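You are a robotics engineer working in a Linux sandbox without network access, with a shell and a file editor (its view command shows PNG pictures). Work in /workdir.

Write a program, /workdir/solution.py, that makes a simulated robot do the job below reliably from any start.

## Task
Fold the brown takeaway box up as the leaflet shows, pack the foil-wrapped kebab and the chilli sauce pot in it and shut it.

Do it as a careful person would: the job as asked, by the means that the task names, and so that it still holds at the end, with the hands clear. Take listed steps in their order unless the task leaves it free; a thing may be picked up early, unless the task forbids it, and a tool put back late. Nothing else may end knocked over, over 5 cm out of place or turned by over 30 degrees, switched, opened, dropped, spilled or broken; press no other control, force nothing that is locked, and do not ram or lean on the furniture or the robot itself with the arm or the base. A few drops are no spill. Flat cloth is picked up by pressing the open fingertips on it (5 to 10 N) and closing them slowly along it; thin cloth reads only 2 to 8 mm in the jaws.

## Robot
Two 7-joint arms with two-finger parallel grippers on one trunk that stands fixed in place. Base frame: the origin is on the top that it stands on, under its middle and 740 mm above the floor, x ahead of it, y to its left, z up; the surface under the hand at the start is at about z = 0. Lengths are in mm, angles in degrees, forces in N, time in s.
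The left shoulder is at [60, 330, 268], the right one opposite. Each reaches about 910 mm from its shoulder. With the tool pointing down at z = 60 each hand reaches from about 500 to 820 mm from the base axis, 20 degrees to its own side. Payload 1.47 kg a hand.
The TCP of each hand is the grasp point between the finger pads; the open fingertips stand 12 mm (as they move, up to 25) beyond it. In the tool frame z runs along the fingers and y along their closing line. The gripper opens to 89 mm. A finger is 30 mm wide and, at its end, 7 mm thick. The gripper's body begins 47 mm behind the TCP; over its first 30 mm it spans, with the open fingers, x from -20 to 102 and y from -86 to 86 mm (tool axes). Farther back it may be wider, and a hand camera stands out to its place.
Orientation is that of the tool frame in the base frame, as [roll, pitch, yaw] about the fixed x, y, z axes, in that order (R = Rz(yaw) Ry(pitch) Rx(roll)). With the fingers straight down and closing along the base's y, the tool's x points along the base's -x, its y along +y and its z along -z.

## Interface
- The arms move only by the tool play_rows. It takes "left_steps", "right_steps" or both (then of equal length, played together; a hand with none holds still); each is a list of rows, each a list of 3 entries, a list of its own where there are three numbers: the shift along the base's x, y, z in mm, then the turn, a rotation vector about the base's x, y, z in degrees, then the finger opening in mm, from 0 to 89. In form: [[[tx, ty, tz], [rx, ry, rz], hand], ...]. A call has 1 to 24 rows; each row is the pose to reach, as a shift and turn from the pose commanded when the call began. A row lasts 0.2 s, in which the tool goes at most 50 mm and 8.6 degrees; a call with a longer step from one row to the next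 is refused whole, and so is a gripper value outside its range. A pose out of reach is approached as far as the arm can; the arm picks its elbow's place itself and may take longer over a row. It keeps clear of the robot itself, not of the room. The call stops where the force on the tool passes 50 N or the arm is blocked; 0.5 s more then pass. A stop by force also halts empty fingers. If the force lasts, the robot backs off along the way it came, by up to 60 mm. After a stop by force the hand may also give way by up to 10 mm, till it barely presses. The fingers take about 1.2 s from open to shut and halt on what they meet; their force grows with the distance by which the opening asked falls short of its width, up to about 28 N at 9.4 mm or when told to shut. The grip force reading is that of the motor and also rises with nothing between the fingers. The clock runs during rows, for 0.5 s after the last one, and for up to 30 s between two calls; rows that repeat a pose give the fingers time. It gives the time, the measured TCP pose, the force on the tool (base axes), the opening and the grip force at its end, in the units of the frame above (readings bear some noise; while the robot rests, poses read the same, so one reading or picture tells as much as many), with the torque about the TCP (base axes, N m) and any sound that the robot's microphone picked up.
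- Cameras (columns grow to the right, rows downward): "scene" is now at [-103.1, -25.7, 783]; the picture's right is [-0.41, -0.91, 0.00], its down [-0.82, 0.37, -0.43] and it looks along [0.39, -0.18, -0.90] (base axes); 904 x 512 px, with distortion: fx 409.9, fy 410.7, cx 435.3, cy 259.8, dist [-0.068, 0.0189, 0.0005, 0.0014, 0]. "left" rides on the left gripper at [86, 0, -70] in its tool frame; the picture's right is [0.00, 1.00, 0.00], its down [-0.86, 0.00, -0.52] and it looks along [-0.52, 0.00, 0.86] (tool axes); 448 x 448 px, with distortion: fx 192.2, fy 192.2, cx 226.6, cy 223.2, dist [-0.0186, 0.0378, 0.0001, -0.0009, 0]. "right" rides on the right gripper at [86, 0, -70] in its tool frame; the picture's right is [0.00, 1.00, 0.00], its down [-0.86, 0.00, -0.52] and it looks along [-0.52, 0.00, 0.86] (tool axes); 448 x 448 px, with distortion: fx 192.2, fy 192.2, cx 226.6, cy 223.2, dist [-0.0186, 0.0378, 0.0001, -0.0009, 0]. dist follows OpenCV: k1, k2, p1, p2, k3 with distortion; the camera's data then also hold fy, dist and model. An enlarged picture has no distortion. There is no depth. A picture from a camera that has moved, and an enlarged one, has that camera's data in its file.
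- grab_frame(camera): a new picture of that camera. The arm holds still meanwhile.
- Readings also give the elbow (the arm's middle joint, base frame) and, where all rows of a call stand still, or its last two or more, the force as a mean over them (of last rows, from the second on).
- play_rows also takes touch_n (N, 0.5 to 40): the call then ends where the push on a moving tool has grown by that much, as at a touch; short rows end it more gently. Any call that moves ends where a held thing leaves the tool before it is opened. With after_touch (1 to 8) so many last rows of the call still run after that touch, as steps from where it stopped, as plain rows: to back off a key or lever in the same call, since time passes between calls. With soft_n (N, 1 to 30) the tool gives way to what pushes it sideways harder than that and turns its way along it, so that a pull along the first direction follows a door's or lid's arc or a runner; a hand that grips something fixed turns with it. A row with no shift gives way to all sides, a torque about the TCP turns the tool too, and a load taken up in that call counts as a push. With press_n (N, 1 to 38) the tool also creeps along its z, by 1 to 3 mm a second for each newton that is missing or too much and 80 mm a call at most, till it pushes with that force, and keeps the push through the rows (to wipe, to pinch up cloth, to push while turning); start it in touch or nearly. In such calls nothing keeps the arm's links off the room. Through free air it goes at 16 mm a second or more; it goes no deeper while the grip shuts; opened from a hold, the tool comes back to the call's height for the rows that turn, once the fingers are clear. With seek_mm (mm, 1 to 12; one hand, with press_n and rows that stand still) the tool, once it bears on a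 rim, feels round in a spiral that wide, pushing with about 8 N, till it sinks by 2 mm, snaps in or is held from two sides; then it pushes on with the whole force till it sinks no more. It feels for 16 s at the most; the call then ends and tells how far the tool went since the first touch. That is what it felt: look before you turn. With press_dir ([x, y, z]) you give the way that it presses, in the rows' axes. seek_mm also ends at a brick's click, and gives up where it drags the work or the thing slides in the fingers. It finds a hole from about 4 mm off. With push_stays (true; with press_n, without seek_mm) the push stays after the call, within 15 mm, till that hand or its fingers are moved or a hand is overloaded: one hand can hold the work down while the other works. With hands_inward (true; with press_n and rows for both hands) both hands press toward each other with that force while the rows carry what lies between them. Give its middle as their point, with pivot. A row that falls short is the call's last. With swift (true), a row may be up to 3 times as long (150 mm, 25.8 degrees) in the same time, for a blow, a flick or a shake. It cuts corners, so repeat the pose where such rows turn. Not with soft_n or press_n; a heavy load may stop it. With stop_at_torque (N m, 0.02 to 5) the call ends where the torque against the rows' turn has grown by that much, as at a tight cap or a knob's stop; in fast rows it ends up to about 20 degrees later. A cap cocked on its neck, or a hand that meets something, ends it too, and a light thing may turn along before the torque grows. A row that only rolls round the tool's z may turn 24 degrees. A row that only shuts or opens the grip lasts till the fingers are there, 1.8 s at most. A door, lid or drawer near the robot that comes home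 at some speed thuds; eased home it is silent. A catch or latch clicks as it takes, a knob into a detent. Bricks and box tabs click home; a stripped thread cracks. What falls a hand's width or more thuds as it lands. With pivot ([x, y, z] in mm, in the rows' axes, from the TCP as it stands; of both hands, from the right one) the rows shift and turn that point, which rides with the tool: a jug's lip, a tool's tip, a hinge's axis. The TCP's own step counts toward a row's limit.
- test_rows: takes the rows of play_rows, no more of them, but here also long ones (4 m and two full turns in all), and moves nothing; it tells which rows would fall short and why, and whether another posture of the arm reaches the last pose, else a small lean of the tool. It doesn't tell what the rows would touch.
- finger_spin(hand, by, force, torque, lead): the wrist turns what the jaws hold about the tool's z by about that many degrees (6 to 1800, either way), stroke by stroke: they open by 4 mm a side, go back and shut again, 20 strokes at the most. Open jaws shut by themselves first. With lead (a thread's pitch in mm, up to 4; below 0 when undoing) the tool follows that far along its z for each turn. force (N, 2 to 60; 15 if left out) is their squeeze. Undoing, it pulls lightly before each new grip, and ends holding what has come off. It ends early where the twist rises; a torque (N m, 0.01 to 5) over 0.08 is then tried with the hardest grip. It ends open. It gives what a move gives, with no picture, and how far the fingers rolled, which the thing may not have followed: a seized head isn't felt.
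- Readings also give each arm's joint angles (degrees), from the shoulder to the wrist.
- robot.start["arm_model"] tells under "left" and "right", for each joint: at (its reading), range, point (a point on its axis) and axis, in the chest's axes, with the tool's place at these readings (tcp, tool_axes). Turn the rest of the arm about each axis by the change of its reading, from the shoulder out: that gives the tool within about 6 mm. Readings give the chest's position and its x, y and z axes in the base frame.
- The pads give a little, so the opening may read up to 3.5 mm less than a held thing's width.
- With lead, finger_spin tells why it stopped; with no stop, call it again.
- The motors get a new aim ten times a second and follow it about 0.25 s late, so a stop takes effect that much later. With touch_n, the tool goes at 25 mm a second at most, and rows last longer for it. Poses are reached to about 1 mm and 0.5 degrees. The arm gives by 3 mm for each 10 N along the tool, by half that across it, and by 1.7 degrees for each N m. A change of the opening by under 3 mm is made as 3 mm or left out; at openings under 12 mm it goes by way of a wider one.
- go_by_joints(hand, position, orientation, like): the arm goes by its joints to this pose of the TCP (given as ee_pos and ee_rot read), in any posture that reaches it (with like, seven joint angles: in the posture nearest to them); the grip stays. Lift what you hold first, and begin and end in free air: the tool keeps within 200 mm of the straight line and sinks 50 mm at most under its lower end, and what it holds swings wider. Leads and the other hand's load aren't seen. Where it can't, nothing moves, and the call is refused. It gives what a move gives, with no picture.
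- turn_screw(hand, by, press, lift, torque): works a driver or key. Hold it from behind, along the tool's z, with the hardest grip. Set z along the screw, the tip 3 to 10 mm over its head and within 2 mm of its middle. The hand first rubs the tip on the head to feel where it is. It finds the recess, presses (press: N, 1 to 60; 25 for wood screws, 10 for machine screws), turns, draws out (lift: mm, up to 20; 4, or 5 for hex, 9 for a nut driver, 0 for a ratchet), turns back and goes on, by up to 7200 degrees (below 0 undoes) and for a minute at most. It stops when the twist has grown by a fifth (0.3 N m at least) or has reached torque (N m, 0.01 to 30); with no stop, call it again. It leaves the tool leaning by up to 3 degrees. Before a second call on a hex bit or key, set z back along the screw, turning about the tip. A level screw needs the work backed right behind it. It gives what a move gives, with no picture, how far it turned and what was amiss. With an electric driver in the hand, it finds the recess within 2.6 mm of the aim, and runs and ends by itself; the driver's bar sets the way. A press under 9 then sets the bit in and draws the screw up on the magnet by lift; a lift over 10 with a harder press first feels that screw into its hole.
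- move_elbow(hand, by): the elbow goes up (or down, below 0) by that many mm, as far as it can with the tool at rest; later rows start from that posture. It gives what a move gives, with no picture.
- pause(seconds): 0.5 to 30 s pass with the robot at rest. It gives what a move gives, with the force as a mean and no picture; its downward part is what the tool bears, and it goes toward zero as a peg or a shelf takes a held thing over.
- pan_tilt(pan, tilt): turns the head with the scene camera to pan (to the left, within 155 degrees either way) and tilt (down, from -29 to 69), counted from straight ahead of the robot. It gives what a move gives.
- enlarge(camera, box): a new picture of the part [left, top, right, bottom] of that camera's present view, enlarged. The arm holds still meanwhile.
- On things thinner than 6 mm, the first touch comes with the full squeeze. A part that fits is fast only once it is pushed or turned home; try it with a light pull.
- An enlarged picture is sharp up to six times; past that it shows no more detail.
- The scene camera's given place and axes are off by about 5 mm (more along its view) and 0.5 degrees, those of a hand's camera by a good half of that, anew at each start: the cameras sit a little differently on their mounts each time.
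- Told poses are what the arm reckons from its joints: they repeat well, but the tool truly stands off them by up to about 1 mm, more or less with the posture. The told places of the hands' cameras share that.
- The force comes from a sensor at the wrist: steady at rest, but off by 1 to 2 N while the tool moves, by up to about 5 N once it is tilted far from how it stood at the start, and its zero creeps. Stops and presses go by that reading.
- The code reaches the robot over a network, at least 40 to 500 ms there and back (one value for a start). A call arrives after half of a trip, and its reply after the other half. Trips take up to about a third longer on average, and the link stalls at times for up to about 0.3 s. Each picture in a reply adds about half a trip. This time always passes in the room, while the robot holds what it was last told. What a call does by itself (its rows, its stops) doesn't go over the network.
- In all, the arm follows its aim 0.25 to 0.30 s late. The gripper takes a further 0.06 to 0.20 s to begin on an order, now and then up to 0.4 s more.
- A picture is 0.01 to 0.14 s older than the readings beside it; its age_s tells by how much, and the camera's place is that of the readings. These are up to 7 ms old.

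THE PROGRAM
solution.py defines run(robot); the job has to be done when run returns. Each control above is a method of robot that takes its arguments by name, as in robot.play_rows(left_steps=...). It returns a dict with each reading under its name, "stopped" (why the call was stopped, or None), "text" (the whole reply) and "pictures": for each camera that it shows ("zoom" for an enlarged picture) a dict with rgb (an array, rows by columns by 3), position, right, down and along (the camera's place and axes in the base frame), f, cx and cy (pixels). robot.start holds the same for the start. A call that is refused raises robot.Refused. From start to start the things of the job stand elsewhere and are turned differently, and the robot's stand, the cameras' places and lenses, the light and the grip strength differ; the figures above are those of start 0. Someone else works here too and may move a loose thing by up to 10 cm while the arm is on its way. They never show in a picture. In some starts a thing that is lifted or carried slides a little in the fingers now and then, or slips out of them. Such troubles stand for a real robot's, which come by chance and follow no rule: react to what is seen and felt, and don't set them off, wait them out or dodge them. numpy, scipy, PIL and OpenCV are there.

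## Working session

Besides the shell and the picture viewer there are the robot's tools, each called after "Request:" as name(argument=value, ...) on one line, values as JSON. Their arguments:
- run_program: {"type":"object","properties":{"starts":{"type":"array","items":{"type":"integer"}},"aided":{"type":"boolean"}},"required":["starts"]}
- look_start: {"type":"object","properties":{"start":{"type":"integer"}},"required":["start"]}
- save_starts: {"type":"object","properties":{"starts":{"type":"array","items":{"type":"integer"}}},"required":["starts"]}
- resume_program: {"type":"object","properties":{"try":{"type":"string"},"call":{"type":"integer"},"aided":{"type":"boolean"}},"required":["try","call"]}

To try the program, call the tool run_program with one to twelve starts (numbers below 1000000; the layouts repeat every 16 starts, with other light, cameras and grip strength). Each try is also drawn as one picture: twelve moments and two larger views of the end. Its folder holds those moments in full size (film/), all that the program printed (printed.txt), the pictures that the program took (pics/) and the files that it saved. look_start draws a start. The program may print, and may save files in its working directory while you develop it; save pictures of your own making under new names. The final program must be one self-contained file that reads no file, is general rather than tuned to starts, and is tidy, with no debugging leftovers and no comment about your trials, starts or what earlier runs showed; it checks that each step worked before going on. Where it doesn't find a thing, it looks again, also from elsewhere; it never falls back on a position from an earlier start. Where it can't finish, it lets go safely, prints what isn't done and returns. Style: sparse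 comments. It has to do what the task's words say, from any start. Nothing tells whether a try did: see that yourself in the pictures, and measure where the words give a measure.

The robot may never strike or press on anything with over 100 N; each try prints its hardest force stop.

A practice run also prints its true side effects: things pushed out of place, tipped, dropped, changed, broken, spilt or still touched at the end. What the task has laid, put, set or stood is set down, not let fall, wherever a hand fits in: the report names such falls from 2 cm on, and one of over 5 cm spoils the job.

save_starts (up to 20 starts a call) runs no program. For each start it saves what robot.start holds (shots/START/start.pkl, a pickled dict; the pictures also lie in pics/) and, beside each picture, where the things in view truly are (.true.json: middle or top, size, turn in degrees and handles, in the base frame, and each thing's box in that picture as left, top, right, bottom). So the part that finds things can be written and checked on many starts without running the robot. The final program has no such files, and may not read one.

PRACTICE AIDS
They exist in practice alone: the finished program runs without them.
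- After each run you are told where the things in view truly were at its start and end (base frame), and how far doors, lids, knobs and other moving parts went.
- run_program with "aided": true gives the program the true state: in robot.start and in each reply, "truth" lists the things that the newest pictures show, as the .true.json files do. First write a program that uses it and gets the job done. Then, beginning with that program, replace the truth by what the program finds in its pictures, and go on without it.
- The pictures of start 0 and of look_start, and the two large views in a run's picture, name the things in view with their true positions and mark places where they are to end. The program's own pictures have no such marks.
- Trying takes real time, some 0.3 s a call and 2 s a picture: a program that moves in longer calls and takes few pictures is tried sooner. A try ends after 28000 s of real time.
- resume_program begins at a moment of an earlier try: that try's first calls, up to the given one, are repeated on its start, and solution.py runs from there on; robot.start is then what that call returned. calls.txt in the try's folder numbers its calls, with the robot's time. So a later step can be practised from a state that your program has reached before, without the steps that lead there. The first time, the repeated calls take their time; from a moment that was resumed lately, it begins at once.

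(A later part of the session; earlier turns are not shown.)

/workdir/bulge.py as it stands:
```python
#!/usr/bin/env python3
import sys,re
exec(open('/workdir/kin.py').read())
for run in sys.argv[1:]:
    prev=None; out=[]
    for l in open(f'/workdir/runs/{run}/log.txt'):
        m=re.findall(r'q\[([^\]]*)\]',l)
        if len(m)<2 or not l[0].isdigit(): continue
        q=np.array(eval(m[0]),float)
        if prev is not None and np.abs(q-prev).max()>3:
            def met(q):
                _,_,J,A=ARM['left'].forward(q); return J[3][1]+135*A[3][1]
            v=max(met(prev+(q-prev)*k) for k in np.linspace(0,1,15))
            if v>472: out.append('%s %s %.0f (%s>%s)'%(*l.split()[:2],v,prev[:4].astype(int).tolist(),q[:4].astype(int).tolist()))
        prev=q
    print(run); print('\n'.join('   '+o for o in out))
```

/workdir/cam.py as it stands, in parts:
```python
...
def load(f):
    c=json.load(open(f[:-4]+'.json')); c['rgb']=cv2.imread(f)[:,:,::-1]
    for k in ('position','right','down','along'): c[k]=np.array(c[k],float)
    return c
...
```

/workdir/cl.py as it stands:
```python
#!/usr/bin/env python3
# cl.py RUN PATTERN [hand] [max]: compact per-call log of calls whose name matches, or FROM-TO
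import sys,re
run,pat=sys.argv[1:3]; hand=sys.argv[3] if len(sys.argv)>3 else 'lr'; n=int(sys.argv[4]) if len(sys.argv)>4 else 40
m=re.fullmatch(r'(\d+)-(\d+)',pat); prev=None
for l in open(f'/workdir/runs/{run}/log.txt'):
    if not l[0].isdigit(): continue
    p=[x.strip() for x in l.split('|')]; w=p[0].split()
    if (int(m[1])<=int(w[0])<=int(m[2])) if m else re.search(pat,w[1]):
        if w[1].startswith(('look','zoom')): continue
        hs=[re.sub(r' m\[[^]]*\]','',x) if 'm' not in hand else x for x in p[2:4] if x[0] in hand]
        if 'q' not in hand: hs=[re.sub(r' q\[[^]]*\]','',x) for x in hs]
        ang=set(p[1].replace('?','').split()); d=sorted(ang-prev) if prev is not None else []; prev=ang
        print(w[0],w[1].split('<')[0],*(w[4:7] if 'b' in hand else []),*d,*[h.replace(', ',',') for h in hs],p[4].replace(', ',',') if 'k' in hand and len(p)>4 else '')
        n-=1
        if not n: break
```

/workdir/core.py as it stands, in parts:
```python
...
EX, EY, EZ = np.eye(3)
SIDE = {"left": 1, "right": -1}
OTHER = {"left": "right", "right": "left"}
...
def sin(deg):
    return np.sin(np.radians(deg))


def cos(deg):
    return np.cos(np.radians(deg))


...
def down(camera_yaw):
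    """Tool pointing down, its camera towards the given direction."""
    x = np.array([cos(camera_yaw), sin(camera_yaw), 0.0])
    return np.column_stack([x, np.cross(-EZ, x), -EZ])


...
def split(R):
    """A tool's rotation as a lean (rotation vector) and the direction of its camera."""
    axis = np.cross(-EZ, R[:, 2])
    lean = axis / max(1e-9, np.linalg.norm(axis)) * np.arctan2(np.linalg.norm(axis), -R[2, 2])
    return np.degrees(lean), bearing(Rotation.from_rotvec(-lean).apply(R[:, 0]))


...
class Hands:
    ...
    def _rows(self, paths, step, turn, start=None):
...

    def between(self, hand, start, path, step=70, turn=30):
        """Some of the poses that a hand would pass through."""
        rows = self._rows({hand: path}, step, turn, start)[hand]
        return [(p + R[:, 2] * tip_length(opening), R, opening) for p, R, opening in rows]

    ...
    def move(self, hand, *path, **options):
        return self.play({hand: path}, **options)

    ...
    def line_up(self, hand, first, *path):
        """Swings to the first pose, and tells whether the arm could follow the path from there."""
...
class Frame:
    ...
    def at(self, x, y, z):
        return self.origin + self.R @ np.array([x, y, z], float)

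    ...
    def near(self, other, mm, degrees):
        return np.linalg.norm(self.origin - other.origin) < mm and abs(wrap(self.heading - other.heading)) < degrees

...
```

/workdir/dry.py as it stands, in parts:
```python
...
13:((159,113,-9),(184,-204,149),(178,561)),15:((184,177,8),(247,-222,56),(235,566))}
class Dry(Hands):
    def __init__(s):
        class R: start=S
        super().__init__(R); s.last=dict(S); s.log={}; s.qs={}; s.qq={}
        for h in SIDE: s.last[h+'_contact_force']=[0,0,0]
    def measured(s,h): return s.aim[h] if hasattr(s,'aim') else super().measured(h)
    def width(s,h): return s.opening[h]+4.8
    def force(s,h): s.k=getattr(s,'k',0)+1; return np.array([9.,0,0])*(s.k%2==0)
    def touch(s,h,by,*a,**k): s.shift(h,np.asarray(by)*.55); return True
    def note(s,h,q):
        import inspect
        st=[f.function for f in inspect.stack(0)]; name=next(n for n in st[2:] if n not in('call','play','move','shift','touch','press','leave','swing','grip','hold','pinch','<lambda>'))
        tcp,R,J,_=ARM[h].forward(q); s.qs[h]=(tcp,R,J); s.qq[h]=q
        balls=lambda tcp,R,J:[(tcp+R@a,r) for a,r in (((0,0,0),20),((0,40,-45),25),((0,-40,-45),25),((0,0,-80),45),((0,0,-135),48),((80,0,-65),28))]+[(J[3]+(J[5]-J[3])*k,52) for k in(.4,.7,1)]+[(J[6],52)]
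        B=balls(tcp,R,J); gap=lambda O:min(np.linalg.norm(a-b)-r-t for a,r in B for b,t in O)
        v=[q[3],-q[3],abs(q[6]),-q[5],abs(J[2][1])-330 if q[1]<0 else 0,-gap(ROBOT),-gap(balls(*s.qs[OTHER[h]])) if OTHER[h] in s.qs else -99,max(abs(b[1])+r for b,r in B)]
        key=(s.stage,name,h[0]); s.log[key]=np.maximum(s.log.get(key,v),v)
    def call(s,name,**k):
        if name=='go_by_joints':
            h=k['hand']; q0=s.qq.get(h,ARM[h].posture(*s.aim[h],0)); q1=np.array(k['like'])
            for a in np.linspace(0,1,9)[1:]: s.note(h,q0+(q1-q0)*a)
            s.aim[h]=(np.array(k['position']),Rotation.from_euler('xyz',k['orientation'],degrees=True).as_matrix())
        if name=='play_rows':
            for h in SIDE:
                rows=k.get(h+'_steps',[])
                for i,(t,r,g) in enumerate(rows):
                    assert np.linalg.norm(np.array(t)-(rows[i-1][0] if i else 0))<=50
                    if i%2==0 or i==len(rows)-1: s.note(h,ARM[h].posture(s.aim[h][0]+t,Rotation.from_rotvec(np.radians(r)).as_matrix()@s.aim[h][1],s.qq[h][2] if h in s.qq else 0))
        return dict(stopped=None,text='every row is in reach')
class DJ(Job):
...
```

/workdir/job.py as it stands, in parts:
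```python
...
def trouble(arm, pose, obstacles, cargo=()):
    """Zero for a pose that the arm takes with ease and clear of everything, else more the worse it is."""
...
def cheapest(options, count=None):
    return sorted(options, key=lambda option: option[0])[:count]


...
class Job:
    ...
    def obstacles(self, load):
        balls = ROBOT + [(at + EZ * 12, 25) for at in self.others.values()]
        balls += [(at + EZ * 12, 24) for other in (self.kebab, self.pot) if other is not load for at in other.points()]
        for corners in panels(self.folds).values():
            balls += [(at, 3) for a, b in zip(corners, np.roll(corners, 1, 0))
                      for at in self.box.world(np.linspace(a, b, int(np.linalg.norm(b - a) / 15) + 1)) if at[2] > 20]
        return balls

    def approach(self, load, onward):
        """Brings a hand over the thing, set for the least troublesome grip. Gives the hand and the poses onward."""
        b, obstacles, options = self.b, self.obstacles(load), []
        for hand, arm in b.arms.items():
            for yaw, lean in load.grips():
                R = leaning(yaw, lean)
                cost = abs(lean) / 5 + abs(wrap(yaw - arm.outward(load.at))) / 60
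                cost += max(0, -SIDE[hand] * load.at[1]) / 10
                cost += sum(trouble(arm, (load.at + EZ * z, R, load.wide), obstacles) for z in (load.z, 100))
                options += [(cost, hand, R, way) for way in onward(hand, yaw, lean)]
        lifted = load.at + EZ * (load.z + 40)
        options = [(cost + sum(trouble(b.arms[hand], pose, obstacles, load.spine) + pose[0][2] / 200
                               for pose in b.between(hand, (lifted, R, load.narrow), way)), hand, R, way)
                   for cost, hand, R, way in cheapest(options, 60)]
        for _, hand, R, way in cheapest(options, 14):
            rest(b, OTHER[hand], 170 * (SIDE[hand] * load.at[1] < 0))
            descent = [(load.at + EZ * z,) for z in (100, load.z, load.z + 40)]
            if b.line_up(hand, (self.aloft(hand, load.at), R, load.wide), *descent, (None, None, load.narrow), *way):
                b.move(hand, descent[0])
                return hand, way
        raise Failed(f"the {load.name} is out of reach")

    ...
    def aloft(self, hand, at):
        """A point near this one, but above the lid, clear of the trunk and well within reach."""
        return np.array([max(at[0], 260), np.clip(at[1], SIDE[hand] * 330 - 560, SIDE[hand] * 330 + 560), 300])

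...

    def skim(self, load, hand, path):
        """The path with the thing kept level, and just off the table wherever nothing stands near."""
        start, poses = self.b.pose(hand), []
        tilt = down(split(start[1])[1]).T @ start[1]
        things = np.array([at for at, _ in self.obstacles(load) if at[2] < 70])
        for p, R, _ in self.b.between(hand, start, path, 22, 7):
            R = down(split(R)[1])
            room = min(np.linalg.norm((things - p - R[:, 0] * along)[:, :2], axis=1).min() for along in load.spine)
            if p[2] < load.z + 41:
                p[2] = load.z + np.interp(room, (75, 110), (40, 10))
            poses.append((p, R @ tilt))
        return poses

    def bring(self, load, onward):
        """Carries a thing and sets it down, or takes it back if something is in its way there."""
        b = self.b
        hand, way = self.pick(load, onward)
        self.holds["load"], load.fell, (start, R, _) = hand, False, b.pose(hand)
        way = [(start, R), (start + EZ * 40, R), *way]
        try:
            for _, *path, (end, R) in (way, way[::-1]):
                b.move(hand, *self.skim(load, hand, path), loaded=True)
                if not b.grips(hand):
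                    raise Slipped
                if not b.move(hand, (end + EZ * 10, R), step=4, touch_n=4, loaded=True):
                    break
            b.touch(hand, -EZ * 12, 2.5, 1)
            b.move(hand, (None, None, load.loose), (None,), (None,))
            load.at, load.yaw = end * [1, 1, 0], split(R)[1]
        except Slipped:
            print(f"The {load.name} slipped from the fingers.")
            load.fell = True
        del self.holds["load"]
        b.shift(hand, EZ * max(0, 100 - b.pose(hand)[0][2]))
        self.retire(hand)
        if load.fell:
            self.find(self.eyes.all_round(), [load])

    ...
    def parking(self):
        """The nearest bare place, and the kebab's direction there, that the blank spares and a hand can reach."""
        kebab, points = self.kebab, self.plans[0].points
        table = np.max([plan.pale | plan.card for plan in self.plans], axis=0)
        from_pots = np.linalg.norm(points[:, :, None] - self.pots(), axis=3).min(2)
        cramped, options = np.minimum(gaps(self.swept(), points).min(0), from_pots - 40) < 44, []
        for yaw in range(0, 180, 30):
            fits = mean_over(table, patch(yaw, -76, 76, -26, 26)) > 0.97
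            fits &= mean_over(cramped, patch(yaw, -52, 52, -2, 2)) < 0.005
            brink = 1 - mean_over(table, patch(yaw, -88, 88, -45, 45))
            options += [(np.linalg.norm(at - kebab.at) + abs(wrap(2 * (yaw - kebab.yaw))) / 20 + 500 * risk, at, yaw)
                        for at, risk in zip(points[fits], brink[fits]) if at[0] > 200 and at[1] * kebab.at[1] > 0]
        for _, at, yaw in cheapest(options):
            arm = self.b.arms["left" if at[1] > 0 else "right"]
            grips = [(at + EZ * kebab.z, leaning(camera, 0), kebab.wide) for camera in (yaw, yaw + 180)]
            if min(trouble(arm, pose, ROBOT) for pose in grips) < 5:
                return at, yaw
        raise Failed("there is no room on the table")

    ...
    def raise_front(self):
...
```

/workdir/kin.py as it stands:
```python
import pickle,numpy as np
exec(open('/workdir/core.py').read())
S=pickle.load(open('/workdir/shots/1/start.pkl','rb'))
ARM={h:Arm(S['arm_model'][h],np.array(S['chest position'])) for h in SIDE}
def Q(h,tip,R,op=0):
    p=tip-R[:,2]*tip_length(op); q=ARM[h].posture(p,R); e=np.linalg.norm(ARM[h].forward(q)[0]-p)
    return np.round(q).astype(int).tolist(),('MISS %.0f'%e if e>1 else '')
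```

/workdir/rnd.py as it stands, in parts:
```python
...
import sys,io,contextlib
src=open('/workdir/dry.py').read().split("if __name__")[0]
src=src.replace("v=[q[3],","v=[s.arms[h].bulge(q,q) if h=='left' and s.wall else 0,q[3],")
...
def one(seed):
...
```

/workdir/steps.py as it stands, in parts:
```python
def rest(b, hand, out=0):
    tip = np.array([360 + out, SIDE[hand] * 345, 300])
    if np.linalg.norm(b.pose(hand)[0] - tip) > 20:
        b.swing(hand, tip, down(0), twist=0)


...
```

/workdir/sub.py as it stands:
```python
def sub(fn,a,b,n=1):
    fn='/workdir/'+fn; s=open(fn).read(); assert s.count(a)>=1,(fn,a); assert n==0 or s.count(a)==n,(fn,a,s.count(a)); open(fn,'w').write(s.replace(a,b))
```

```bash
cd /workdir; ./cl.py 071_start32 196-232 rqk 40 | cut -c1-200; ./bulge.py 071_start32 071_start40; cut -c1-300 tmp/rnd1.txt
```

```text
196 grip r [-60,317,300] f[0.1,-0.6,-0.1] w69.8 q[-2,-35,0,133,0,82,-3] f[216.0,-458.0,15.0] y-158.0 t0 c[33.0,112.0,14.0] y53.0 t0
197 swing r [38,430,300] f[0.0,-0.4,0.2] w69.8 q[-60,-41,29,132,2,96,121] f[216.0,-458.0,15.0] y-158.0 t0 c[33.0,112.0,14.0] y53.0 t0
198 line_up r [38,430,300] f[0.0,-0.4,0.2] w69.8 q[-60,-41,29,132,2,96,121] f[216.0,-458.0,15.0] y-158.0 t0 c[33.0,112.0,14.0] y53.0 t0
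199 approach r [84,430,100] f[0.3,-0.2,0.4] w69.8 q[-56,-41,35,166,8,63,125] f[216.0,-458.0,15.0] y-158.0 t0 c[33.0,112.0,14.0] y53.0 t0
200 pick r [84,429,100] f[-0.2,-0.1,-0.1] w69.8 q[-56,-41,35,166,8,63,125] f[216.0,-458.0,15.0] y-158.0 t0 c[33.0,112.0,14.0] y53.0 t0
202 close_on r [83,434,42] f[0.2,-0.7,0.2] w69.8 q[-62,-27,42,169,6,48,133] f[216.0,-458.0,15.0] y-158.0 t0 c[33.0,112.0,14.0] y53.0 t0
203 close_on r [83,434,13] f[0.1,-0.5,0.0] w69.8 q[-68,-19,46,170,1,39,138] f[216.0,-458.0,15.0] y-158.0 t0 c[33.0,112.0,14.0] y53.0 t0
204 close_on r [82,434,17] f[0.2,-0.7,0.2] w39.2 q[-67,-20,46,170,2,40,138] f[215.0,-462.0,15.0] y-164.0 t0 c[33.0,112.0,14.0] y53.0 t0
205 bring r [-11,264,23] f[0.1,-0.5,-1.3] w39.2 q[-53,-12,70,155,4,47,153] f[311.0,-292.0,25.0] y-141.0 t0 c[33.0,112.0,14.0] y53.0 t0
206 bring r [-12,264,22] f[0.0,-0.5,-1.4] w39.2 q[-26,-23,56,169,1,32,108] f[310.0,-291.0,25.0] y-83.0 t0 c[33.0,112.0,14.0] y53.0 t0
207 bring r [-11,264,22] f[0.0,-0.4,-1.3] w39.2 q[34,-30,-35,180,-77,25,96] f[309.0,-292.0,25.0] y-24.0 t0 c[33.0,112.0,14.0] y53.0 t0
208 bring r [-12,264,22] f[0.1,-0.3,-1.5] w39.2 q[41,-38,-57,181,-90,29,78] f[309.0,-292.0,25.0] y-8.0 t0 c[33.0,112.0,14.0] y53.0 t0
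209 touch r [-12,264,12] f[0.2,-0.3,-1.3] w39.2 q[45,-32,-60,179,-98,25,86] f[309.0,-292.0,15.0] y-8.0 t0 c[33.0,112.0,14.0] y53.0 t0
210 withdraw r [-12,264,10] f[0.2,-0.4,0.1] w51.1 q[46,-32,-60,179,-98,25,87] f[309.0,-292.0,15.0] y-8.0 t0 c[33.0,112.0,14.0] y53.0 t0
211 withdraw r [13,261,78] f[0.1,-0.2,-0.3] w51.1 q[-47,-43,41,169,-129,-36,139] f[309.0,-292.0,15.0] y-8.0 t0 c[33.0,112.0,14.0] y53.0 t0
212 withdraw r [12,261,280] f[0.1,-0.6,-0.1] w51.1 q[-55,-54,28,139,-147,-74,150] f[309.0,-292.0,15.0] y-8.0 t0 c[33.0,112.0,14.0] y53.0 t0
213 swing r [-60,317,300] f[-0.0,-0.2,0.0] w51.1 q[-3,-35,0,133,0,82,-3] f[309.0,-292.0,15.0] y-8.0 t0 c[33.0,112.0,14.0] y53.0 t0
217 grip r [-60,317,300] f[-0.0,-0.3,-0.1] w69.8 q[-3,-35,0,133,0,82,-3] f[309.0,-292.0,15.0] y-8.0 t0 c[33.0,112.0,14.0] y53.0 t0
218 swing r [39,435,300] f[0.2,-0.4,-0.1] w69.8 q[-61,-40,29,132,1,96,124] f[309.0,-292.0,15.0] y-8.0 t0 c[33.0,112.0,14.0] y53.0 t0
219 line_up r [39,435,300] f[0.2,-0.4,-0.1] w69.8 q[-61,-40,29,132,1,96,124] f[309.0,-292.0,15.0] y-8.0 t0 c[33.0,112.0,14.0] y53.0 t0
220 approach r [83,435,99] f[0.4,-0.3,-0.1] w69.8 q[-58,-38,35,165,7,63,128] f[309.0,-292.0,15.0] y-8.0 t0 c[33.0,112.0,14.0] y53.0 t0
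221 pick r [83,434,100] f[0.1,-0.5,-0.1] w69.8 q[-58,-38,35,165,7,63,128] f[309.0,-292.0,15.0] y-8.0 t0 c[33.0,112.0,14.0] y53.0 t0
223 swing r [-60,317,300] f[-0.0,-0.5,-0.1] w69.8 q[-3,-35,0,133,0,82,-3] f[309.0,-292.0,15.0] y-8.0 t0 c[33.0,112.0,14.0] y53.0 t0
227 swing r [-9,264,300] f[0.0,-0.5,0.2] w69.8 q[-41,-56,29,138,24,94,-16] f[309.0,-292.0,15.0] y-8.0 t0 c[33.0,112.0,14.0] y53.0 t0
228 line_up r [-9,264,300] f[0.0,-0.5,0.2] w69.8 q[-41,-56,29,138,24,94,-16] f[309.0,-292.0,15.0] y-8.0 t0 c[33.0,112.0,14.0] y53.0 t0
229 approach r [-9,265,100] f[0.3,-0.8,0.3] w69.8 q[-36,-51,49,166,42,61,-18] f[309.0,-292.0,15.0] y-8.0 t0 c[33.0,112.0,14.0] y53.0 t0
230 pick r [-9,264,100] f[0.1,-0.6,0.1] w69.8 q[-36,-51,48,166,42,61,-18] f[309.0,-292.0,15.0] y-8.0 t0 c[33.0,112.0,14.0] y53.0 t0
232 close_on r [-9,264,42] f[-0.3,-0.3,0.2] w69.8 q[-35,-36,55,169,45,42,-16] f[309.0,-292.0,15.0] y-8.0 t0 c[33.0,112.0,14.0] y53.0 t0
071_start32
   105 swing<rest 475 ([28, -11, 3, 140]>[-2, -35, 0, 133])
071_start40
   3 swing<rest 476 ([46, 5, 4, 93]>[-2, -36, -1, 135])
   124 swing<rest 474 ([28, -11, 3, 140]>[-3, -35, 0, 132])
16 stand 50,300 box 179,-174,-12 k 186,-552,157 c 202,120 | 5 take_front r: robot -8 ; 5 bend_ears l: J7 180 ; 6 carry l: J7 177 ; 6 bend_ears r: J4 187, robot -44 ; 7 roll_side r: J4 182, robot -23 ; 8 drop_front l: J7 180
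18 stand 50,0 box 199,147,-28 k 268,-168,116 c 130,512 | FAILED 1 there is no room on the table
20 stand 0,300 box 231,-111,-17 k 161,-544,9 c 240,285 | 9 bring r: robot -14 ; 10 line_up r: J4min 21
25 stand 50,300 box 150,-160,-11 k 40,-525,178 c 185,136 | kebab right -2 lean 20 cost 113 to [268.0, -27.0, 14.0] ; 1 raise_front l: robot -12 ; 5 bend_ears l: J7 176 ; 6 carry l: J7 179 ; 6 bend_ears r: J4 186, robot -38 ; 7 roll_side r: J4 180, robot -15 ; 8 drop_front l: J7 179 ; 9 close_on r: J
32 stand 50,0 box 189,158,-13 k 201,-104,174 c 155,588 | FAILED 1 there is no room on the table
33 stand 50,0 box 189,219,-17 k 178,-199,136 c 121,453 | FAILED 1 there is no room on the table
37 stand 0,300 box 217,-171,11 k 116,-499,37 c 262,282 | kebab right 37 lean -10 cost 104 to [283.0, -27.0, 14.0] ; 9 close_on r: J4 181, robot -19 ; 9 bring r: J4 181, robot -20
43 stand 0,300 box 242,-168,-33 k 288,-484,103 c 238,274 | 10 line_up r: J4min 21
47 stand 0,0 box 248,228,-4 k 277,-122,29 c 154,449 | chill left 60 lean 15 cost 50 to [333.0, 3.0, 11.0]
49 stand 0,300 box 219,-125,23 k 204,-414,24 c 280,113 | kebab right 24 lean 20 cost 29 to [225.0, -508.0, 12.0] ; 3 crease_front r: robot -8 ; 5 take_front r: J4 181, robot -17 ; 5 bend_ears l: J7 177 ; 6 carry l: J7 180 ; 8 drop_front l: J7 180
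50 stand 50,0 box 181,153,14 k 151,-134,22 c 130,562 | FAILED 1 there is no room on the table
60 stand 50,50 box 172,143,-32 k 173,-184,109 c 129,473 | chill left 60 lean 15 cost 34 to [318.0, 3.0, 11.0] ; 1 raise_front r: robot -19
61 stand 50,0 box 159,185,-11 k 249,-102,49 c 221,607 | FAILED 1 there is no room on the table
62 stand 0,-50 box 216,260,-32 k 141,-157,21 c 144,596 | 1 line_up r: robot -9
64 stand 50,300 box 186,-177,-14 k 242,-542,177 c 143,142 | 6 bend_ears r: J4 183, robot -25
65 stand 0,300 box 240,-156,-15 k 107,-499,64 c 146,239 | chill right -45 lean 15 cost 45 to [333.0, -27.0, 11.0]
68 stand 0,300 box 245,-164,21 k 303,-466,55 c 237,276 | 10 line_up r: J4min 21
69 stand 50,300 box 177,-168,2 k 240,-507,73 c 175,148 | 6 carry l: J7 177 ; 6 bend_ears r: J4 185, robot -33 ; 7 roll_side r: robot -10 ; 8 drop_front l: J7 177
72 stand 50,0 box 215,219,-12 k 201,-185,92 c 126,576 | FAILED 1 there is no room on the table
76 stand 0,0 box 252,131,-18 k 97,-169,30 c 234,423 | 1 bring l: J4min 1
77 stand 50,0 box 182,134,14 k 65,-186,13 c 103,601 | FAILED 1 there is no room on the table
79 stand 50,0 box 216,201,-24 k 177,-113,162 c 213,578 | FAILED 1 there is no room on the table
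84 stand 50,50 box 200,114,28 k 191,-248,135 c -11,519 | kebab right -45 lean 20 cost 98 to [288.0, -412.0, 12.0] ; 1 close_on r: J4 181, robot -17 ; 1 bring r: J4 180, robot -15
85 stand 0,300 box 231,-113,-20 k 213,-513,68 c 230,295 | 10 line_up r: J4min 21
89 stand 50,0 box 202,199,-32 k 167,-115,140 c 152,474 | FAILED 1 there is no room on the table
95 stand 50,300 box 200,-109,-9 k 47,-542,168 c 186,276 | 6 bend_ears r: J4 183, robot -25
96 stand 50,0 box 200,178,-3 k 165,-149,17 c 230,605 | FAILED 1 there is no room on the table
97 stand 0,300 box 216,-170,-7 k 305,-550,174 c 173,291 | chill right -15 lean 15 cost 66 to [333.0, -27.0, 11.0]
98 stand 50,300 box 169,-83,-13 k 250,-550,97 c 107,141 | 1 raise_front l: robot -22 ; 6 bend_ears r: J4 183, robot -25
100 stand 0,300 box 252,-128,28 k 320,-494,58 c 254,282 | 10 line_up r: J4min 21
101 stand 50,50 box 174,155,3 k 109,-162,156 c 75,569 | kebab left 156 lean -20 cost 37 to [288.0, -412.0, 12.0]
103 stand 50,300 box 165,-164,19 k 242,-539,52 c 152,261 | chill right -30 lean 15 cost 86 to [318.0, -27.0, 11.0] ; 6 bend_ears r: J4 183, robot -25
108 stand 50,0 box 215,203,7 k 239,-226,90 c -8,547 | FAILED 1 there is no room on the table
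109 stand 50,300 box 207,-99,-13 k 181,-525,27 c 111,227 | chill right -60 lean 15 cost 85 to [318.0, -27.0, 11.0] ; 6 bend_ears r: J4 183, robot -25 ; 9 bring r: J4 191, J6 5, robot -58
110 stand 0,0 box 230,175,-17 k 105,-156,88 c 196,504 | kebab right 88 lean 20 cost 31 to [302.0, -335.0, 12.0]
113 stand 50,50 box 150,118,-7 k 136,-216,132 c 219,528 | kebab left -48 lean -20 cost 96 to [288.0, -412.0, 12.0]
115 stand 50,0 box 150,183,-31 k 251,-216,94 c 21,559 | FAILED 1 there is no room on the table
116 stand 0,300 box 260,-75,25 k 209,-462,54 c 172,177 | kebab right 54 lean -10 cost 68 to [283.0, -27.0, 14.0] ; 9 close_on r: robot -9
119 stand 0,300 box 216,-74,-1 k 110,-454,5 c 290,266 | kebab right -175 lean -20 cost 215 to [283.0, -27.0, 14.0] ; 9 close_on r: J4 186, robot -38 ; 9 bring r: J4 185, J7 180, robot -35 ; 10 approach r: J4min 2
120 stand 50,50 box 154,94,7 k 176,-218,98 c 77,571 | kebab left -82 lean -20 cost 28 to [288.0, -412.0, 12.0] ; 1 raise_front r: robot -19
122 stand 50,0 box 162,158,-20 k 233,-177,139 c -0,605 | FAILED 1 there is no room on the table
124 stand 50,0 box 203,226,13 k 194,-109,32 c 133,505 | FAILED 1 there is no room on the table
127 stand 50,0 box 175,216,-28 k 182,-129,29 c 229,564 | FAILED 1 there is no room on the table
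130 stand 50,50 box 156,105,2 k 69,-192,157 c 82,497 | kebab left -23 lean -10 cost 128 to [268.0, 3.0, 14.0] ; 1 raise_front r: robot -8
132 stand 50,0 box 205,201,21 k 236,-160,97 c 225,619 | FAILED 1 there is no room on the table
134 stand 50,0 box 184,157,15 k 247,-242,118 c 101,622 | FAILED 1 there is no room on the table
135 stand 0,0 box 218,198,-4 k 164,-220,111 c 212,562 | kebab left -69 lean -20 cost 32 to [302.0, -335.0, 12.0]
137 stand 50,0 box 183,211,16 k 225,-176,32 c 102,555 | FAILED 1 there is no room on the table
143 stand 50,0 box 159,123,-8 k 155,-180,34 c 120,510 | FAILED 1 there is no room on the table
152 stand 0,300 box 245,-82,7 k 274,-419,35 c 189,313 | chill right -0 lean 15 cost 32 to [333.0, -27.0, 11.0]
153 stand 50,0 box 167,119,24 k 93,-193,168 c 151,415 | FAILED 1 there is no room on the table
155 stand 50,0 box 183,207,-12 k 126,-153,163 c 206,568 | FAILED 1 there is no room on the table
165 stand 50,300 box 189,-96,24 k 242,-537,20 c 236,324 | 6 bend_ears r: J4 183, robot -25 ; 9 bring r: J4 183, robot -26
166 stand 50,0 box 172,138,20 k 125,-162,9 c 125,605 | FAILED 1 there is no room on the table
167 stand 0,0 box 222,159,20 k 161,-247,129 c 193,443 | kebab left -51 lean -20 cost 166 to [302.0, -335.0, 12.0]
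169 stand 0,0 box 252,168,10 k 137,-223,141 c 216,558 | kebab left -39 lean 20 cost 173 to [302.0, -312.0, 12.0] ; 1 approach l: J4min 20 ; 1 bring l: J4min 0
170 stand 0,300 box 209,-91,-27 k 229,-429,49 c 181,152 | kebab right 49 lean 20 cost 37 to [260.0, -468.0, 12.0]
171 stand 0,300 box 241,-159,16 k 218,-507,37 c 263,260 | 9 bring r: J4 180, robot -14 ; 10 approach r: J4min 20
173 stand 50,0 box 184,147,-3 k 119,-157,143 c 38,601 | FAILED 1 there is no room on the table
175 stand 50,300 box 172,-103,14 k 258,-420,169 c 142,162 | 6 bend_ears r: J4 183, robot -25
179 stand 0,-50 box 258,173,12 k 115,-192,128 c 214,567 | kebab left 128 lean 20 cost 28 to [302.0, -312.0, 12.0]
180 stand 0,300 box 245,-121,-20 k 132,-473,54 c 280,295 | kebab right 54 lean -20 cost 48 to [283.0, -27.0, 14.0]
182 stand 50,300 box 213,-177,25 k 195,-479,167 c 139,206 | 6 bend_ears r: J4 183, robot -25
184 stand 0,-50 box 249,173,26 k 202,-83,27 c 51,465 | chill left 75 lean 15 cost 102 to [333.0, 3.0, 11.0] ; 10 close_on l: J4 181, robot -20 ; 10 bring l: J4 180, robot -15
185 stand 50,300 box 174,-87,22 k 90,-516,113 c 165,220 | 1 raise_front l: elbow 125 ; 6 bend_ears r: J4 183, robot -25
189 stand 50,50 box 172,110,24 k 191,-292,106 c 12,511 | kebab left -74 lean -20 cost 142 to [288.0, -412.0, 12.0]
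192 stand 50,0 box 191,116,-27 k 266,-154,48 c 146,437 | FAILED 1 there is no room on the table
197 stand 0,300 box 260,-86,19 k 100,-545,180 c 205,190 | kebab right -0 lean 10 cost 38 to [283.0, -27.0, 14.0]
202 stand 0,300 box 238,-106,3 k 119,-469,8 c 30,114 | kebab right -172 lean -20 cost 161 to [283.0, -27.0, 14.0] ; 9 close_on r: J4 183, robot -28 ; 9 bring r: J4 183, J7 179, robot -25
205 stand 0,300 box 232,-76,-10 k 94,-504,7 c 223,308 | kebab right -173 lean -20 cost 126 to [283.0, -27.0, 14.0] ; 9 close_on r: J4 181, robot -20 ; 9 bring r: J4 181, J7 178, robot -18
206 stand 50,0 box 209,206,25 k 250,-242,149 c 142,585 | FAILED 1 there is no room on the table
207 stand 0,300 box 268,-129,3 k 231,-472,11 c 118,110 | 9 bring r: robot -14
208 stand 0,0 box 244,133,4 k 136,-220,134 c 268,566 | kebab left -46 lean -20 cost 119 to [302.0, -335.0, 12.0]
210 stand 50,0 box 174,227,11 k 201,-108,61 c 151,586 | FAILED 1 there is no room on the table
```

```bash
cd /workdir && cat > tmp/e2.py <<'EOF'
import sys; sys.path.insert(0,'/workdir')
from sub import sub
sub('job.py','''        lifted = load.at + EZ * (load.z + 40)
        options = [(cost + sum(trouble(b.arms[hand], pose, obstacles, load.spine) + pose[0][2] / 200
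                               for pose in b.between(hand, (lifted, R, load.narrow), way)), hand, R, way)
                   for cost, hand, R, way in cheapest(options, 60)]
        for _, hand, R, way in cheapest(options, 14):
            rest(b, OTHER[hand], 170 * (SIDE[hand] * load.at[1] < 0))
            descent = [(load.at + EZ * z,) for z in (100, load.z, load.z + 40)]
            if b.line_up(hand, (self.aloft(hand, load.at), R, load.wide), *descent, (None, None, load.narrow), *way):
                b.move(hand, descent[0])
                return hand, way
''','''        carries = []
        for cost, hand, R, way in cheapest(options, 60):
            poses = self.skim(load, hand, (load.at + EZ * (load.z + 40), R, load.narrow), way, obstacles)
            cost += sum(trouble(b.arms[hand], pose, obstacles, load.spine) + 0.4 for pose in poses[::-3])
            carries.append((cost, hand, R, way, poses[::-(1 + len(poses) // 18)][::-1]))
        for _, hand, R, way, poses in cheapest(carries, 20):
            rest(b, OTHER[hand], 170 * (SIDE[hand] * load.at[1] < 0))
            descent = [(load.at + EZ * z,) for z in (100, load.z)]
            if b.line_up(hand, (self.aloft(hand, load.at), R, load.wide), *descent, *poses):
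                b.move(hand, descent[0])
                return hand, way
''')
sub('job.py','''    def skim(self, load, hand, path):
        """The path with the thing kept level, and just off the table wherever nothing stands near."""
        start, poses = self.b.pose(hand), []
        tilt = down(split(start[1])[1]).T @ start[1]
        things = np.array([at for at, _ in self.obstacles(load) if at[2] < 70])
        for p, R, _ in self.b.between(hand, start, path, 22, 7):
''','''    def skim(self, load, hand, start, path, obstacles):
        """The path with the thing kept level, and just off the table wherever nothing stands near."""
        tilt, poses = down(split(start[1])[1]).T @ start[1], []
        things = np.array([at for at, _ in obstacles if at[2] < 70])
        for p, R, opening in self.b.between(hand, start, path):
''')
sub('job.py','''            poses.append((p, R @ tilt))
''','''            poses.append((p, R @ tilt, opening))
''')
sub('job.py','''                b.move(hand, *self.skim(load, hand, path), loaded=True)
''','''                b.move(hand, *self.skim(load, hand, b.pose(hand), path, self.obstacles(load)), loaded=True)
''')
sub('core.py','''    def between(self, hand, start, path, step=70, turn=30):
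        """Some of the poses that a hand would pass through."""
        rows = self._rows({hand: path}, step, turn, start)[hand]
''','''    def between(self, hand, start, path):
        """The poses that a hand would pass through."""
        rows = self._rows({hand: path}, 22, 7, start)[hand]
''')
EOF
cp core.py job.py tmp/ ; sed -i 's/^class Dry(Hands):/class Dry(Hands):\n    wall=False/' dry.py; python3 - <<'EOF'
s=open('/workdir/dry.py').read()
s=s.replace("s.qs[h]=(tcp,R,J); s.qq[h]=q","s.qs[h]=(tcp,R,J); s.qq[h]=q; s.last[h+'_joint angles']=q")
open('/workdir/dry.py','w').write(s)
EOF
export OMP_NUM_THREADS=1 OPENBLAS_NUM_THREADS=1; (python3 dry.py 0,8,9,12,1,2,3,4 11 > tmp/da.txt &  python3 dry.py 5,6,7,10,11,13,14,15 11 > tmp/db.txt; wait); python3 tmp/e2.py;  (python3 dry.py 0,8,9,12,1,2,3,4 11 > tmp/da2.txt &  python3 dry.py 5,6,7,10,11,13,14,15 11 > tmp/db2.txt; wait); cat tmp/da.txt tmp/db.txt | grep "LAYOUT\|cost\|FAILED" > tmp/a; cat tmp/da2.txt tmp/db2.txt | grep "LAYOUT\|cost\|FAILED" > tmp/b; diff -y -W 130 tmp/a tmp/b | grep "LAYOUT\||\|<\|>" | expand | sed 's/  */ /g'
```

```text
LAYOUT 0 LAYOUT 0
 kebab right -158 lean -20 cost 2 to [283.0, -27.0, 14.0] | kebab right 22 lean 20 cost 2 to [283.0, -27.0, 14.0]
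LAYOUT 8 LAYOUT 8
 kebab right 0 lean 0 cost 2 to [283.0, -27.0, 14.0] | kebab right 0 lean 10 cost 0 to [283.0, -27.0, 14.0]
LAYOUT 9 LAYOUT 9
 kebab right -166 lean -20 cost 4 to [283.0, -27.0, 14.0] | kebab right 14 lean 20 cost 4 to [283.0, -27.0, 14.0]
LAYOUT 12 LAYOUT 12
 kebab right 73 lean 0 cost 7 to [283.0, -27.0, 14.0] | kebab right 73 lean -20 cost 1 to [283.0, -27.0, 14.0]
 chill right -30 lean 15 cost 4 to [333.0, -27.0, 11.0] | chill right 0 lean 15 cost 7 to [333.0, -27.0, 11.0]
LAYOUT 1 LAYOUT 1
 kebab right -30 lean -0 cost 4 to [283.0, 3.0, 14.0] | kebab right -30 lean 10 cost 0 to [283.0, 3.0, 14.0]
LAYOUT 2 LAYOUT 2
 kebab right -30 lean 0 cost 4 to [283.0, 3.0, 14.0] | kebab right -30 lean 10 cost 0 to [283.0, 3.0, 14.0]
LAYOUT 3 LAYOUT 3
 kebab right -30 lean -0 cost 4 to [283.0, 3.0, 14.0] | kebab right -30 lean 10 cost 0 to [283.0, 3.0, 14.0]
LAYOUT 4 LAYOUT 4
 kebab right -30 lean 0 cost 4 to [283.0, 3.0, 14.0] | kebab right -30 lean 10 cost 0 to [283.0, 3.0, 14.0]
LAYOUT 5 LAYOUT 5
 kebab right -30 lean -0 cost 4 to [283.0, 3.0, 14.0] | kebab right -30 lean 10 cost 0 to [283.0, 3.0, 14.0]
LAYOUT 6 LAYOUT 6
 kebab right -30 lean 0 cost 4 to [283.0, 3.0, 14.0] | kebab right -30 lean 10 cost 0 to [283.0, 3.0, 14.0]
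LAYOUT 7 LAYOUT 7
 kebab left -18 lean 20 cost 32 to [302.0, -312.0, 12.0] | kebab right -18 lean 20 cost 70 to [302.0, -312.0, 12.0]
 kebab right -30 lean 0 cost 4 to [283.0, 3.0, 14.0] | kebab right -30 lean 10 cost 0 to [283.0, 3.0, 14.0]
 chill left 75 lean 15 cost 0 to [333.0, 3.0, 11.0] | chill left 0 lean 15 cost 0 to [333.0, 3.0, 11.0]
LAYOUT 10 LAYOUT 10
 kebab right -30 lean 0 cost 4 to [283.0, 3.0, 14.0] | kebab right -30 lean 10 cost 0 to [283.0, 3.0, 14.0]
 chill left 75 lean 15 cost 0 to [333.0, 3.0, 11.0] | chill left 45 lean 15 cost 0 to [333.0, 3.0, 11.0]
LAYOUT 11 LAYOUT 11
 kebab right -30 lean 0 cost 4 to [283.0, 3.0, 14.0] | kebab right -30 lean 10 cost 0 to [283.0, 3.0, 14.0]
 chill left 75 lean 15 cost 0 to [333.0, 3.0, 11.0] | chill left -45 lean 15 cost 0 to [333.0, 3.0, 11.0]
LAYOUT 13 LAYOUT 13
 kebab right 90 lean -0 cost 5 to [268.0, 3.0, 14.0] | kebab right 90 lean -20 cost 0 to [268.0, 3.0, 14.0]
 chill left 30 lean 10 cost 0 to [318.0, 3.0, 11.0] | chill left 15 lean 15 cost 0 to [318.0, 3.0, 11.0]
LAYOUT 14 LAYOUT 14
 kebab right 120 lean 0 cost 4 to [283.0, 3.0, 14.0] | kebab right 120 lean -10 cost 0 to [283.0, 3.0, 14.0]
LAYOUT 15 LAYOUT 15
 kebab right 56 lean 20 cost 0 to [288.0, -412.0, 12.0] | kebab right 56 lean 10 cost 2 to [288.0, -412.0, 12.0]
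 kebab right 90 lean -0 cost 5 to [268.0, 3.0, 14.0] | kebab right 90 lean -20 cost 0 to [268.0, 3.0, 14.0]
 chill left 30 lean 10 cost 0 to [318.0, 3.0, 11.0] | chill left 0 lean 15 cost 0 to [318.0, 3.0, 11.0]
```

```bash
cd /workdir && cat > tmp/e3.py <<'EOF'
import sys; sys.path.insert(0,'/workdir')
from sub import sub
sub('job.py','''            cost += sum(trouble(b.arms[hand], pose, obstacles, load.spine) + 0.4 for pose in poses[::-3])
''','''            cost += 2 * max(trouble(b.arms[hand], pose, obstacles, load.spine) for pose in poses[::-2]) + len(poses) / 8
''')
EOF
python3 tmp/e3.py; export OMP_NUM_THREADS=1 OPENBLAS_NUM_THREADS=1; time (python3 dry.py 0,8,9,12,1,2,3,4 11 > tmp/da2.txt &  python3 dry.py 5,6,7,10,11,13,14,15 11 > tmp/db2.txt; wait);  cat tmp/da2.txt tmp/db2.txt | grep "LAYOUT\|cost\|FAILED" > tmp/b; diff -y -W 130 tmp/a tmp/b | grep "LAYOUT\||\|<\|>" | expand | sed 's/  */ /g; s/ to \[[^]]*\]//g; s/LAYOUT [0-9]* LAYOUT/L/' | tr '\n' ';' | sed 's/;L/\nL/g'; echo; cat tmp/da2.txt tmp/db2.txt | grep "LAYOUT\||" | sed 's/  */ /g' | tr '\n' ';' | sed 's/;LAYOUT/\nL/g'
```

```text
L 0; kebab right -158 lean -20 cost 2 | kebab right 22 lean 20 cost 2
L 8; chill right -165 lean 15 cost 2 | chill left -15 lean 15 cost 2
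L 9; kebab right -166 lean -20 cost 4 | kebab right 14 lean 20 cost 4; chill right 180 lean 15 cost 0 | chill left 0 lean 15 cost 7
L 12; kebab right 73 lean 0 cost 7 | kebab right 73 lean -10 cost 0
L 1; kebab right -30 lean -0 cost 4 | kebab right -30 lean 10 cost 0
L 2; kebab right -30 lean 0 cost 4 | kebab right -30 lean 10 cost 0
L 3; kebab right -30 lean -0 cost 4 | kebab right -30 lean 10 cost 0
L 4; kebab right -30 lean 0 cost 4 | kebab right -30 lean 10 cost 0
L 5; kebab right -30 lean -0 cost 4 | kebab right -30 lean 10 cost 0
L 6; kebab right -30 lean 0 cost 4 | kebab right -30 lean 10 cost 0
L 7; kebab left -18 lean 20 cost 32 | kebab right -18 lean 20 cost 70; kebab right -30 lean 0 cost 4 | kebab right -30 lean 10 cost 0; chill left 75 lean 15 cost 0 | chill left 60 lean 10 cost 0
L 10; kebab right -30 lean 0 cost 4 | kebab right -30 lean 10 cost 0; chill left 75 lean 15 cost 0 | chill left 45 lean 10 cost 0
L 11; kebab right -30 lean 0 cost 4 | kebab right -30 lean 10 cost 0; chill left 75 lean 15 cost 0 | chill left -45 lean 15 cost 0
L 13; kebab right 90 lean -0 cost 5 | kebab right 90 lean -10 cost 0; chill left 30 lean 10 cost 0 | chill left 0 lean 15 cost 0
L 14; kebab right 120 lean 0 cost 4 | kebab right 120 lean -10 cost 0; chill left 75 lean 15 cost 0 | chill left 75 lean 10 cost 0
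L 15; kebab right 90 lean -0 cost 5 | kebab right 90 lean -10 cost 0; chill left 30 lean 10 cost 0 | chill left -60 lean 15 cost 0;
LAYOUT 0; 1 raise_front l | elbow 74
L 8
L 9; 10 approach l | elbow 72; 10 close_on l | elbow 70; 10 bring l | elbow 71
L 12
L 1
L 2
L 3
L 4
L 5
L 6
L 7; 1 close_on r | J4 179, robot -10; 1 bring r | J4 178, robot -7
L 10
L 11
L 13; 1 rest r | elbow 75; 1 line_up l | J4min 33; 1 bring l | J4min 39; 1 raise_front r | elbow 91, robot -5; 10 bring l | elbow 80
L 14; 1 line_up l | J7 174; 1 approach l | J7 173; 1 retire l | J7 166; 1 raise_front r | elbow 80
L 15; 10 bring l | elbow 80;
real	3m10.713s
user	5m0.604s
sys	0m0.543s
```

```bash
cd /workdir && cat > tmp/p7.py <<'EOF'
exec(open('/workdir/dry.py').read().split("if __name__")[0])
j=DJ(int(sys.argv[1])); j.b.stage=1
_ch=cheapest
def cheapest(o,count=None):
    r=_ch(o,count)
    if count==20:
        load=j.kebab; obs=j.obstacles(load)
        for c,h,R,way,poses in r[:7]:
            l,y=split(R); print('%.0f'%c,h,round(y),round(np.cross(l,EZ)@[cos(y),sin(y),0]),'grasp',[round(trouble(j.b.arms[h],(load.at+EZ*z,R,load.wide),obs)) for z in (load.z,100)],'path',[round(trouble(j.b.arms[h],p,obs,load.spine)) for p in poses])
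        raise SystemExit
    return r
j.raise_front()
EOF
python3 tmp/p7.py 7; ./cl.py 068_start23 18-36 lrq 30 | cut -c1-190
```

```text
82 right -18 20 grasp [67, 3] path [17, 3, 0, 0, 0, 0, 0, 0, 0, 0, 0, 0]
98 left 162 -20 grasp [2, 56] path [0, 0, 0, 0, 0, 0, 0, 0, 0, 0, 0, 0, 0]
109 left -18 10 grasp [25, 51] path [4, 0, 0, 0, 0, 0, 0, 0, 0, 0, 0, 0, 0, 0]
117 right 162 -20 grasp [75, 11] path [25, 12, 9, 9, 8, 7, 6, 6, 6, 6, 6, 6]
120 left 162 -10 grasp [25, 60] path [0, 0, 0, 0, 0, 0, 0, 0, 0, 0, 0, 0]
145 left -18 10 grasp [25, 51] path [4, 1, 0, 0, 0, 0, 0, 0, 0, 20, 20, 20]
155 left 162 -10 grasp [25, 60] path [4, 1, 0, 0, 0, 0, 0, 0, 0, 20, 20, 20]
18 swing l [175,97,290] f[-0.2,0.1,0.5] w88.7 q[-40,-38,30,133,18,81,-68] r [52,-567,300] f[0.0,0.0,0.3] w88.7 q[-2,-35,-1,134,0,81,-2] 
19 find l [175,97,290] f[-0.1,-0.1,0.4] w88.7 q[-40,-38,30,133,18,81,-68] r [52,-567,300] f[0.0,0.0,0.3] w88.7 q[-2,-35,-1,134,0,81,-2] 
22 swing l [158,115,300] f[0.1,0.2,0.4] w88.7 q[-3,-35,0,134,0,81,-3] r [52,-567,300] f[-0.0,-0.1,0.3] w88.7 q[-2,-35,-1,134,0,81,-2] 
27 grip l [158,115,300] f[-0.0,-0.3,0.5] w88.7 q[-3,-35,0,134,0,81,-3] r [52,-567,300] f[-0.2,-0.1,0.2] w84.7 q[-2,-35,-1,134,0,81,-2] 
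28 swing l [158,115,300] f[0.1,-0.1,0.5] w88.7 q[-3,-35,0,134,0,81,-3] r [-45,-60,160] f[-0.3,0.0,0.4] w84.7 q[46,7,31,120,-8,54,-108] 
29 line_up l [158,115,300] f[0.1,-0.1,0.5] w88.7 q[-3,-35,0,134,0,81,-3] r [-45,-60,160] f[-0.3,0.0,0.4] w84.7 q[46,7,31,120,-8,54,-108] 
30 hold l [158,115,300] f[0.2,-0.1,0.4] w88.7 q[-3,-35,0,134,0,81,-3] r [-46,-60,10] f[-0.3,-0.1,0.4] w84.7 q[54,24,22,125,-21,33,-97] 
31 touch l [158,115,300] f[-0.1,-0.1,0.5] w88.7 q[-3,-35,0,134,0,81,-3] r [-46,-60,3] f[0.2,-0.0,1.2] w85.3 q[54,25,21,125,-22,32,-97] 
32 press l [158,115,300] f[0.1,-0.1,0.7] w88.7 q[-3,-35,0,134,0,81,-3] r [-46,-58,0] f[-3.5,-4.0,18.5] w88.4 q[54,26,21,124,-22,32,-97] 
33 grip l [158,115,300] f[0.2,-0.2,0.3] w0.0 q[-3,-35,0,134,0,81,-3] r [-46,-59,0] f[-3.3,-4.0,18.3] w88.4 q[54,26,21,124,-22,32,-97] 
34 swing l [147,-36,130] f[0.2,-0.3,0.0] w0.0 q[-7,-23,30,150,14,50,21] r [-46,-59,0] f[-3.2,-3.9,18.3] w88.4 q[54,26,21,124,-22,32,-97] 
```

```bash
cd /workdir && python3 - <<'EOF'
import sys; sys.path.insert(0,'/workdir')
from sub import sub
sub('job.py',''' if at[0] > 200 and at[1] * kebab.at[1] > 0]''',''' if at[0] > 200]''')
EOF
sed -i "s/^src=src.replace(\"def note(s,h,q):\\\\n        import inspect/src=src.replace(\"def note(s,h,q):\\\\n        import inspect/" rnd.py; cat > tmp/r1.py <<'EOF'
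import sys; sys.argv=sys.argv[:1]+sys.argv[1:]
exec(open('/workdir/rnd.py').read().split("if __name__")[0].replace(">25:",">-1:"))
for s in sys.argv[1].split(','): print(one(int(s)))
EOF
export OMP_NUM_THREADS=1 OPENBLAS_NUM_THREADS=1; python3 tmp/r1.py 8,18,32 | cut -c1-420 & python3 tmp/r1.py 33,50,61 | cut -c1-420; wait
```

```text
Traceback (most recent call last):
Traceback (most recent call last):
  File "/workdir/tmp/r1.py", line 2, in <module>
    exec(open('/workdir/rnd.py').read().split("if __name__")[0].replace(">25:",">-1:"))
    ~~~~^^^^^^^^^^^^^^^^^^^^^^^^^^^^^^^^^^^^^^^^^^^^^^^^^^^^^^^^^^^^^^^^^^^^^^^^^^^^^^^
  File "/workdir/tmp/r1.py", line 2, in <module>
    exec(open('/workdir/rnd.py').read().split("if __name__")[0].replace(">25:",">-1:"))
    ~~~~^^^^^^^^^^^^^^^^^^^^^^^^^^^^^^^^^^^^^^^^^^^^^^^^^^^^^^^^^^^^^^^^^^^^^^^^^^^^^^^
  File "<string>", line 3
  File "<string>", line 3
    src=open('/workdir/dry.py').read().split("
SyntaxError: unterminated string literal (detected at line 3)
SyntaxError: unterminated string literal (detected at line 3)
```

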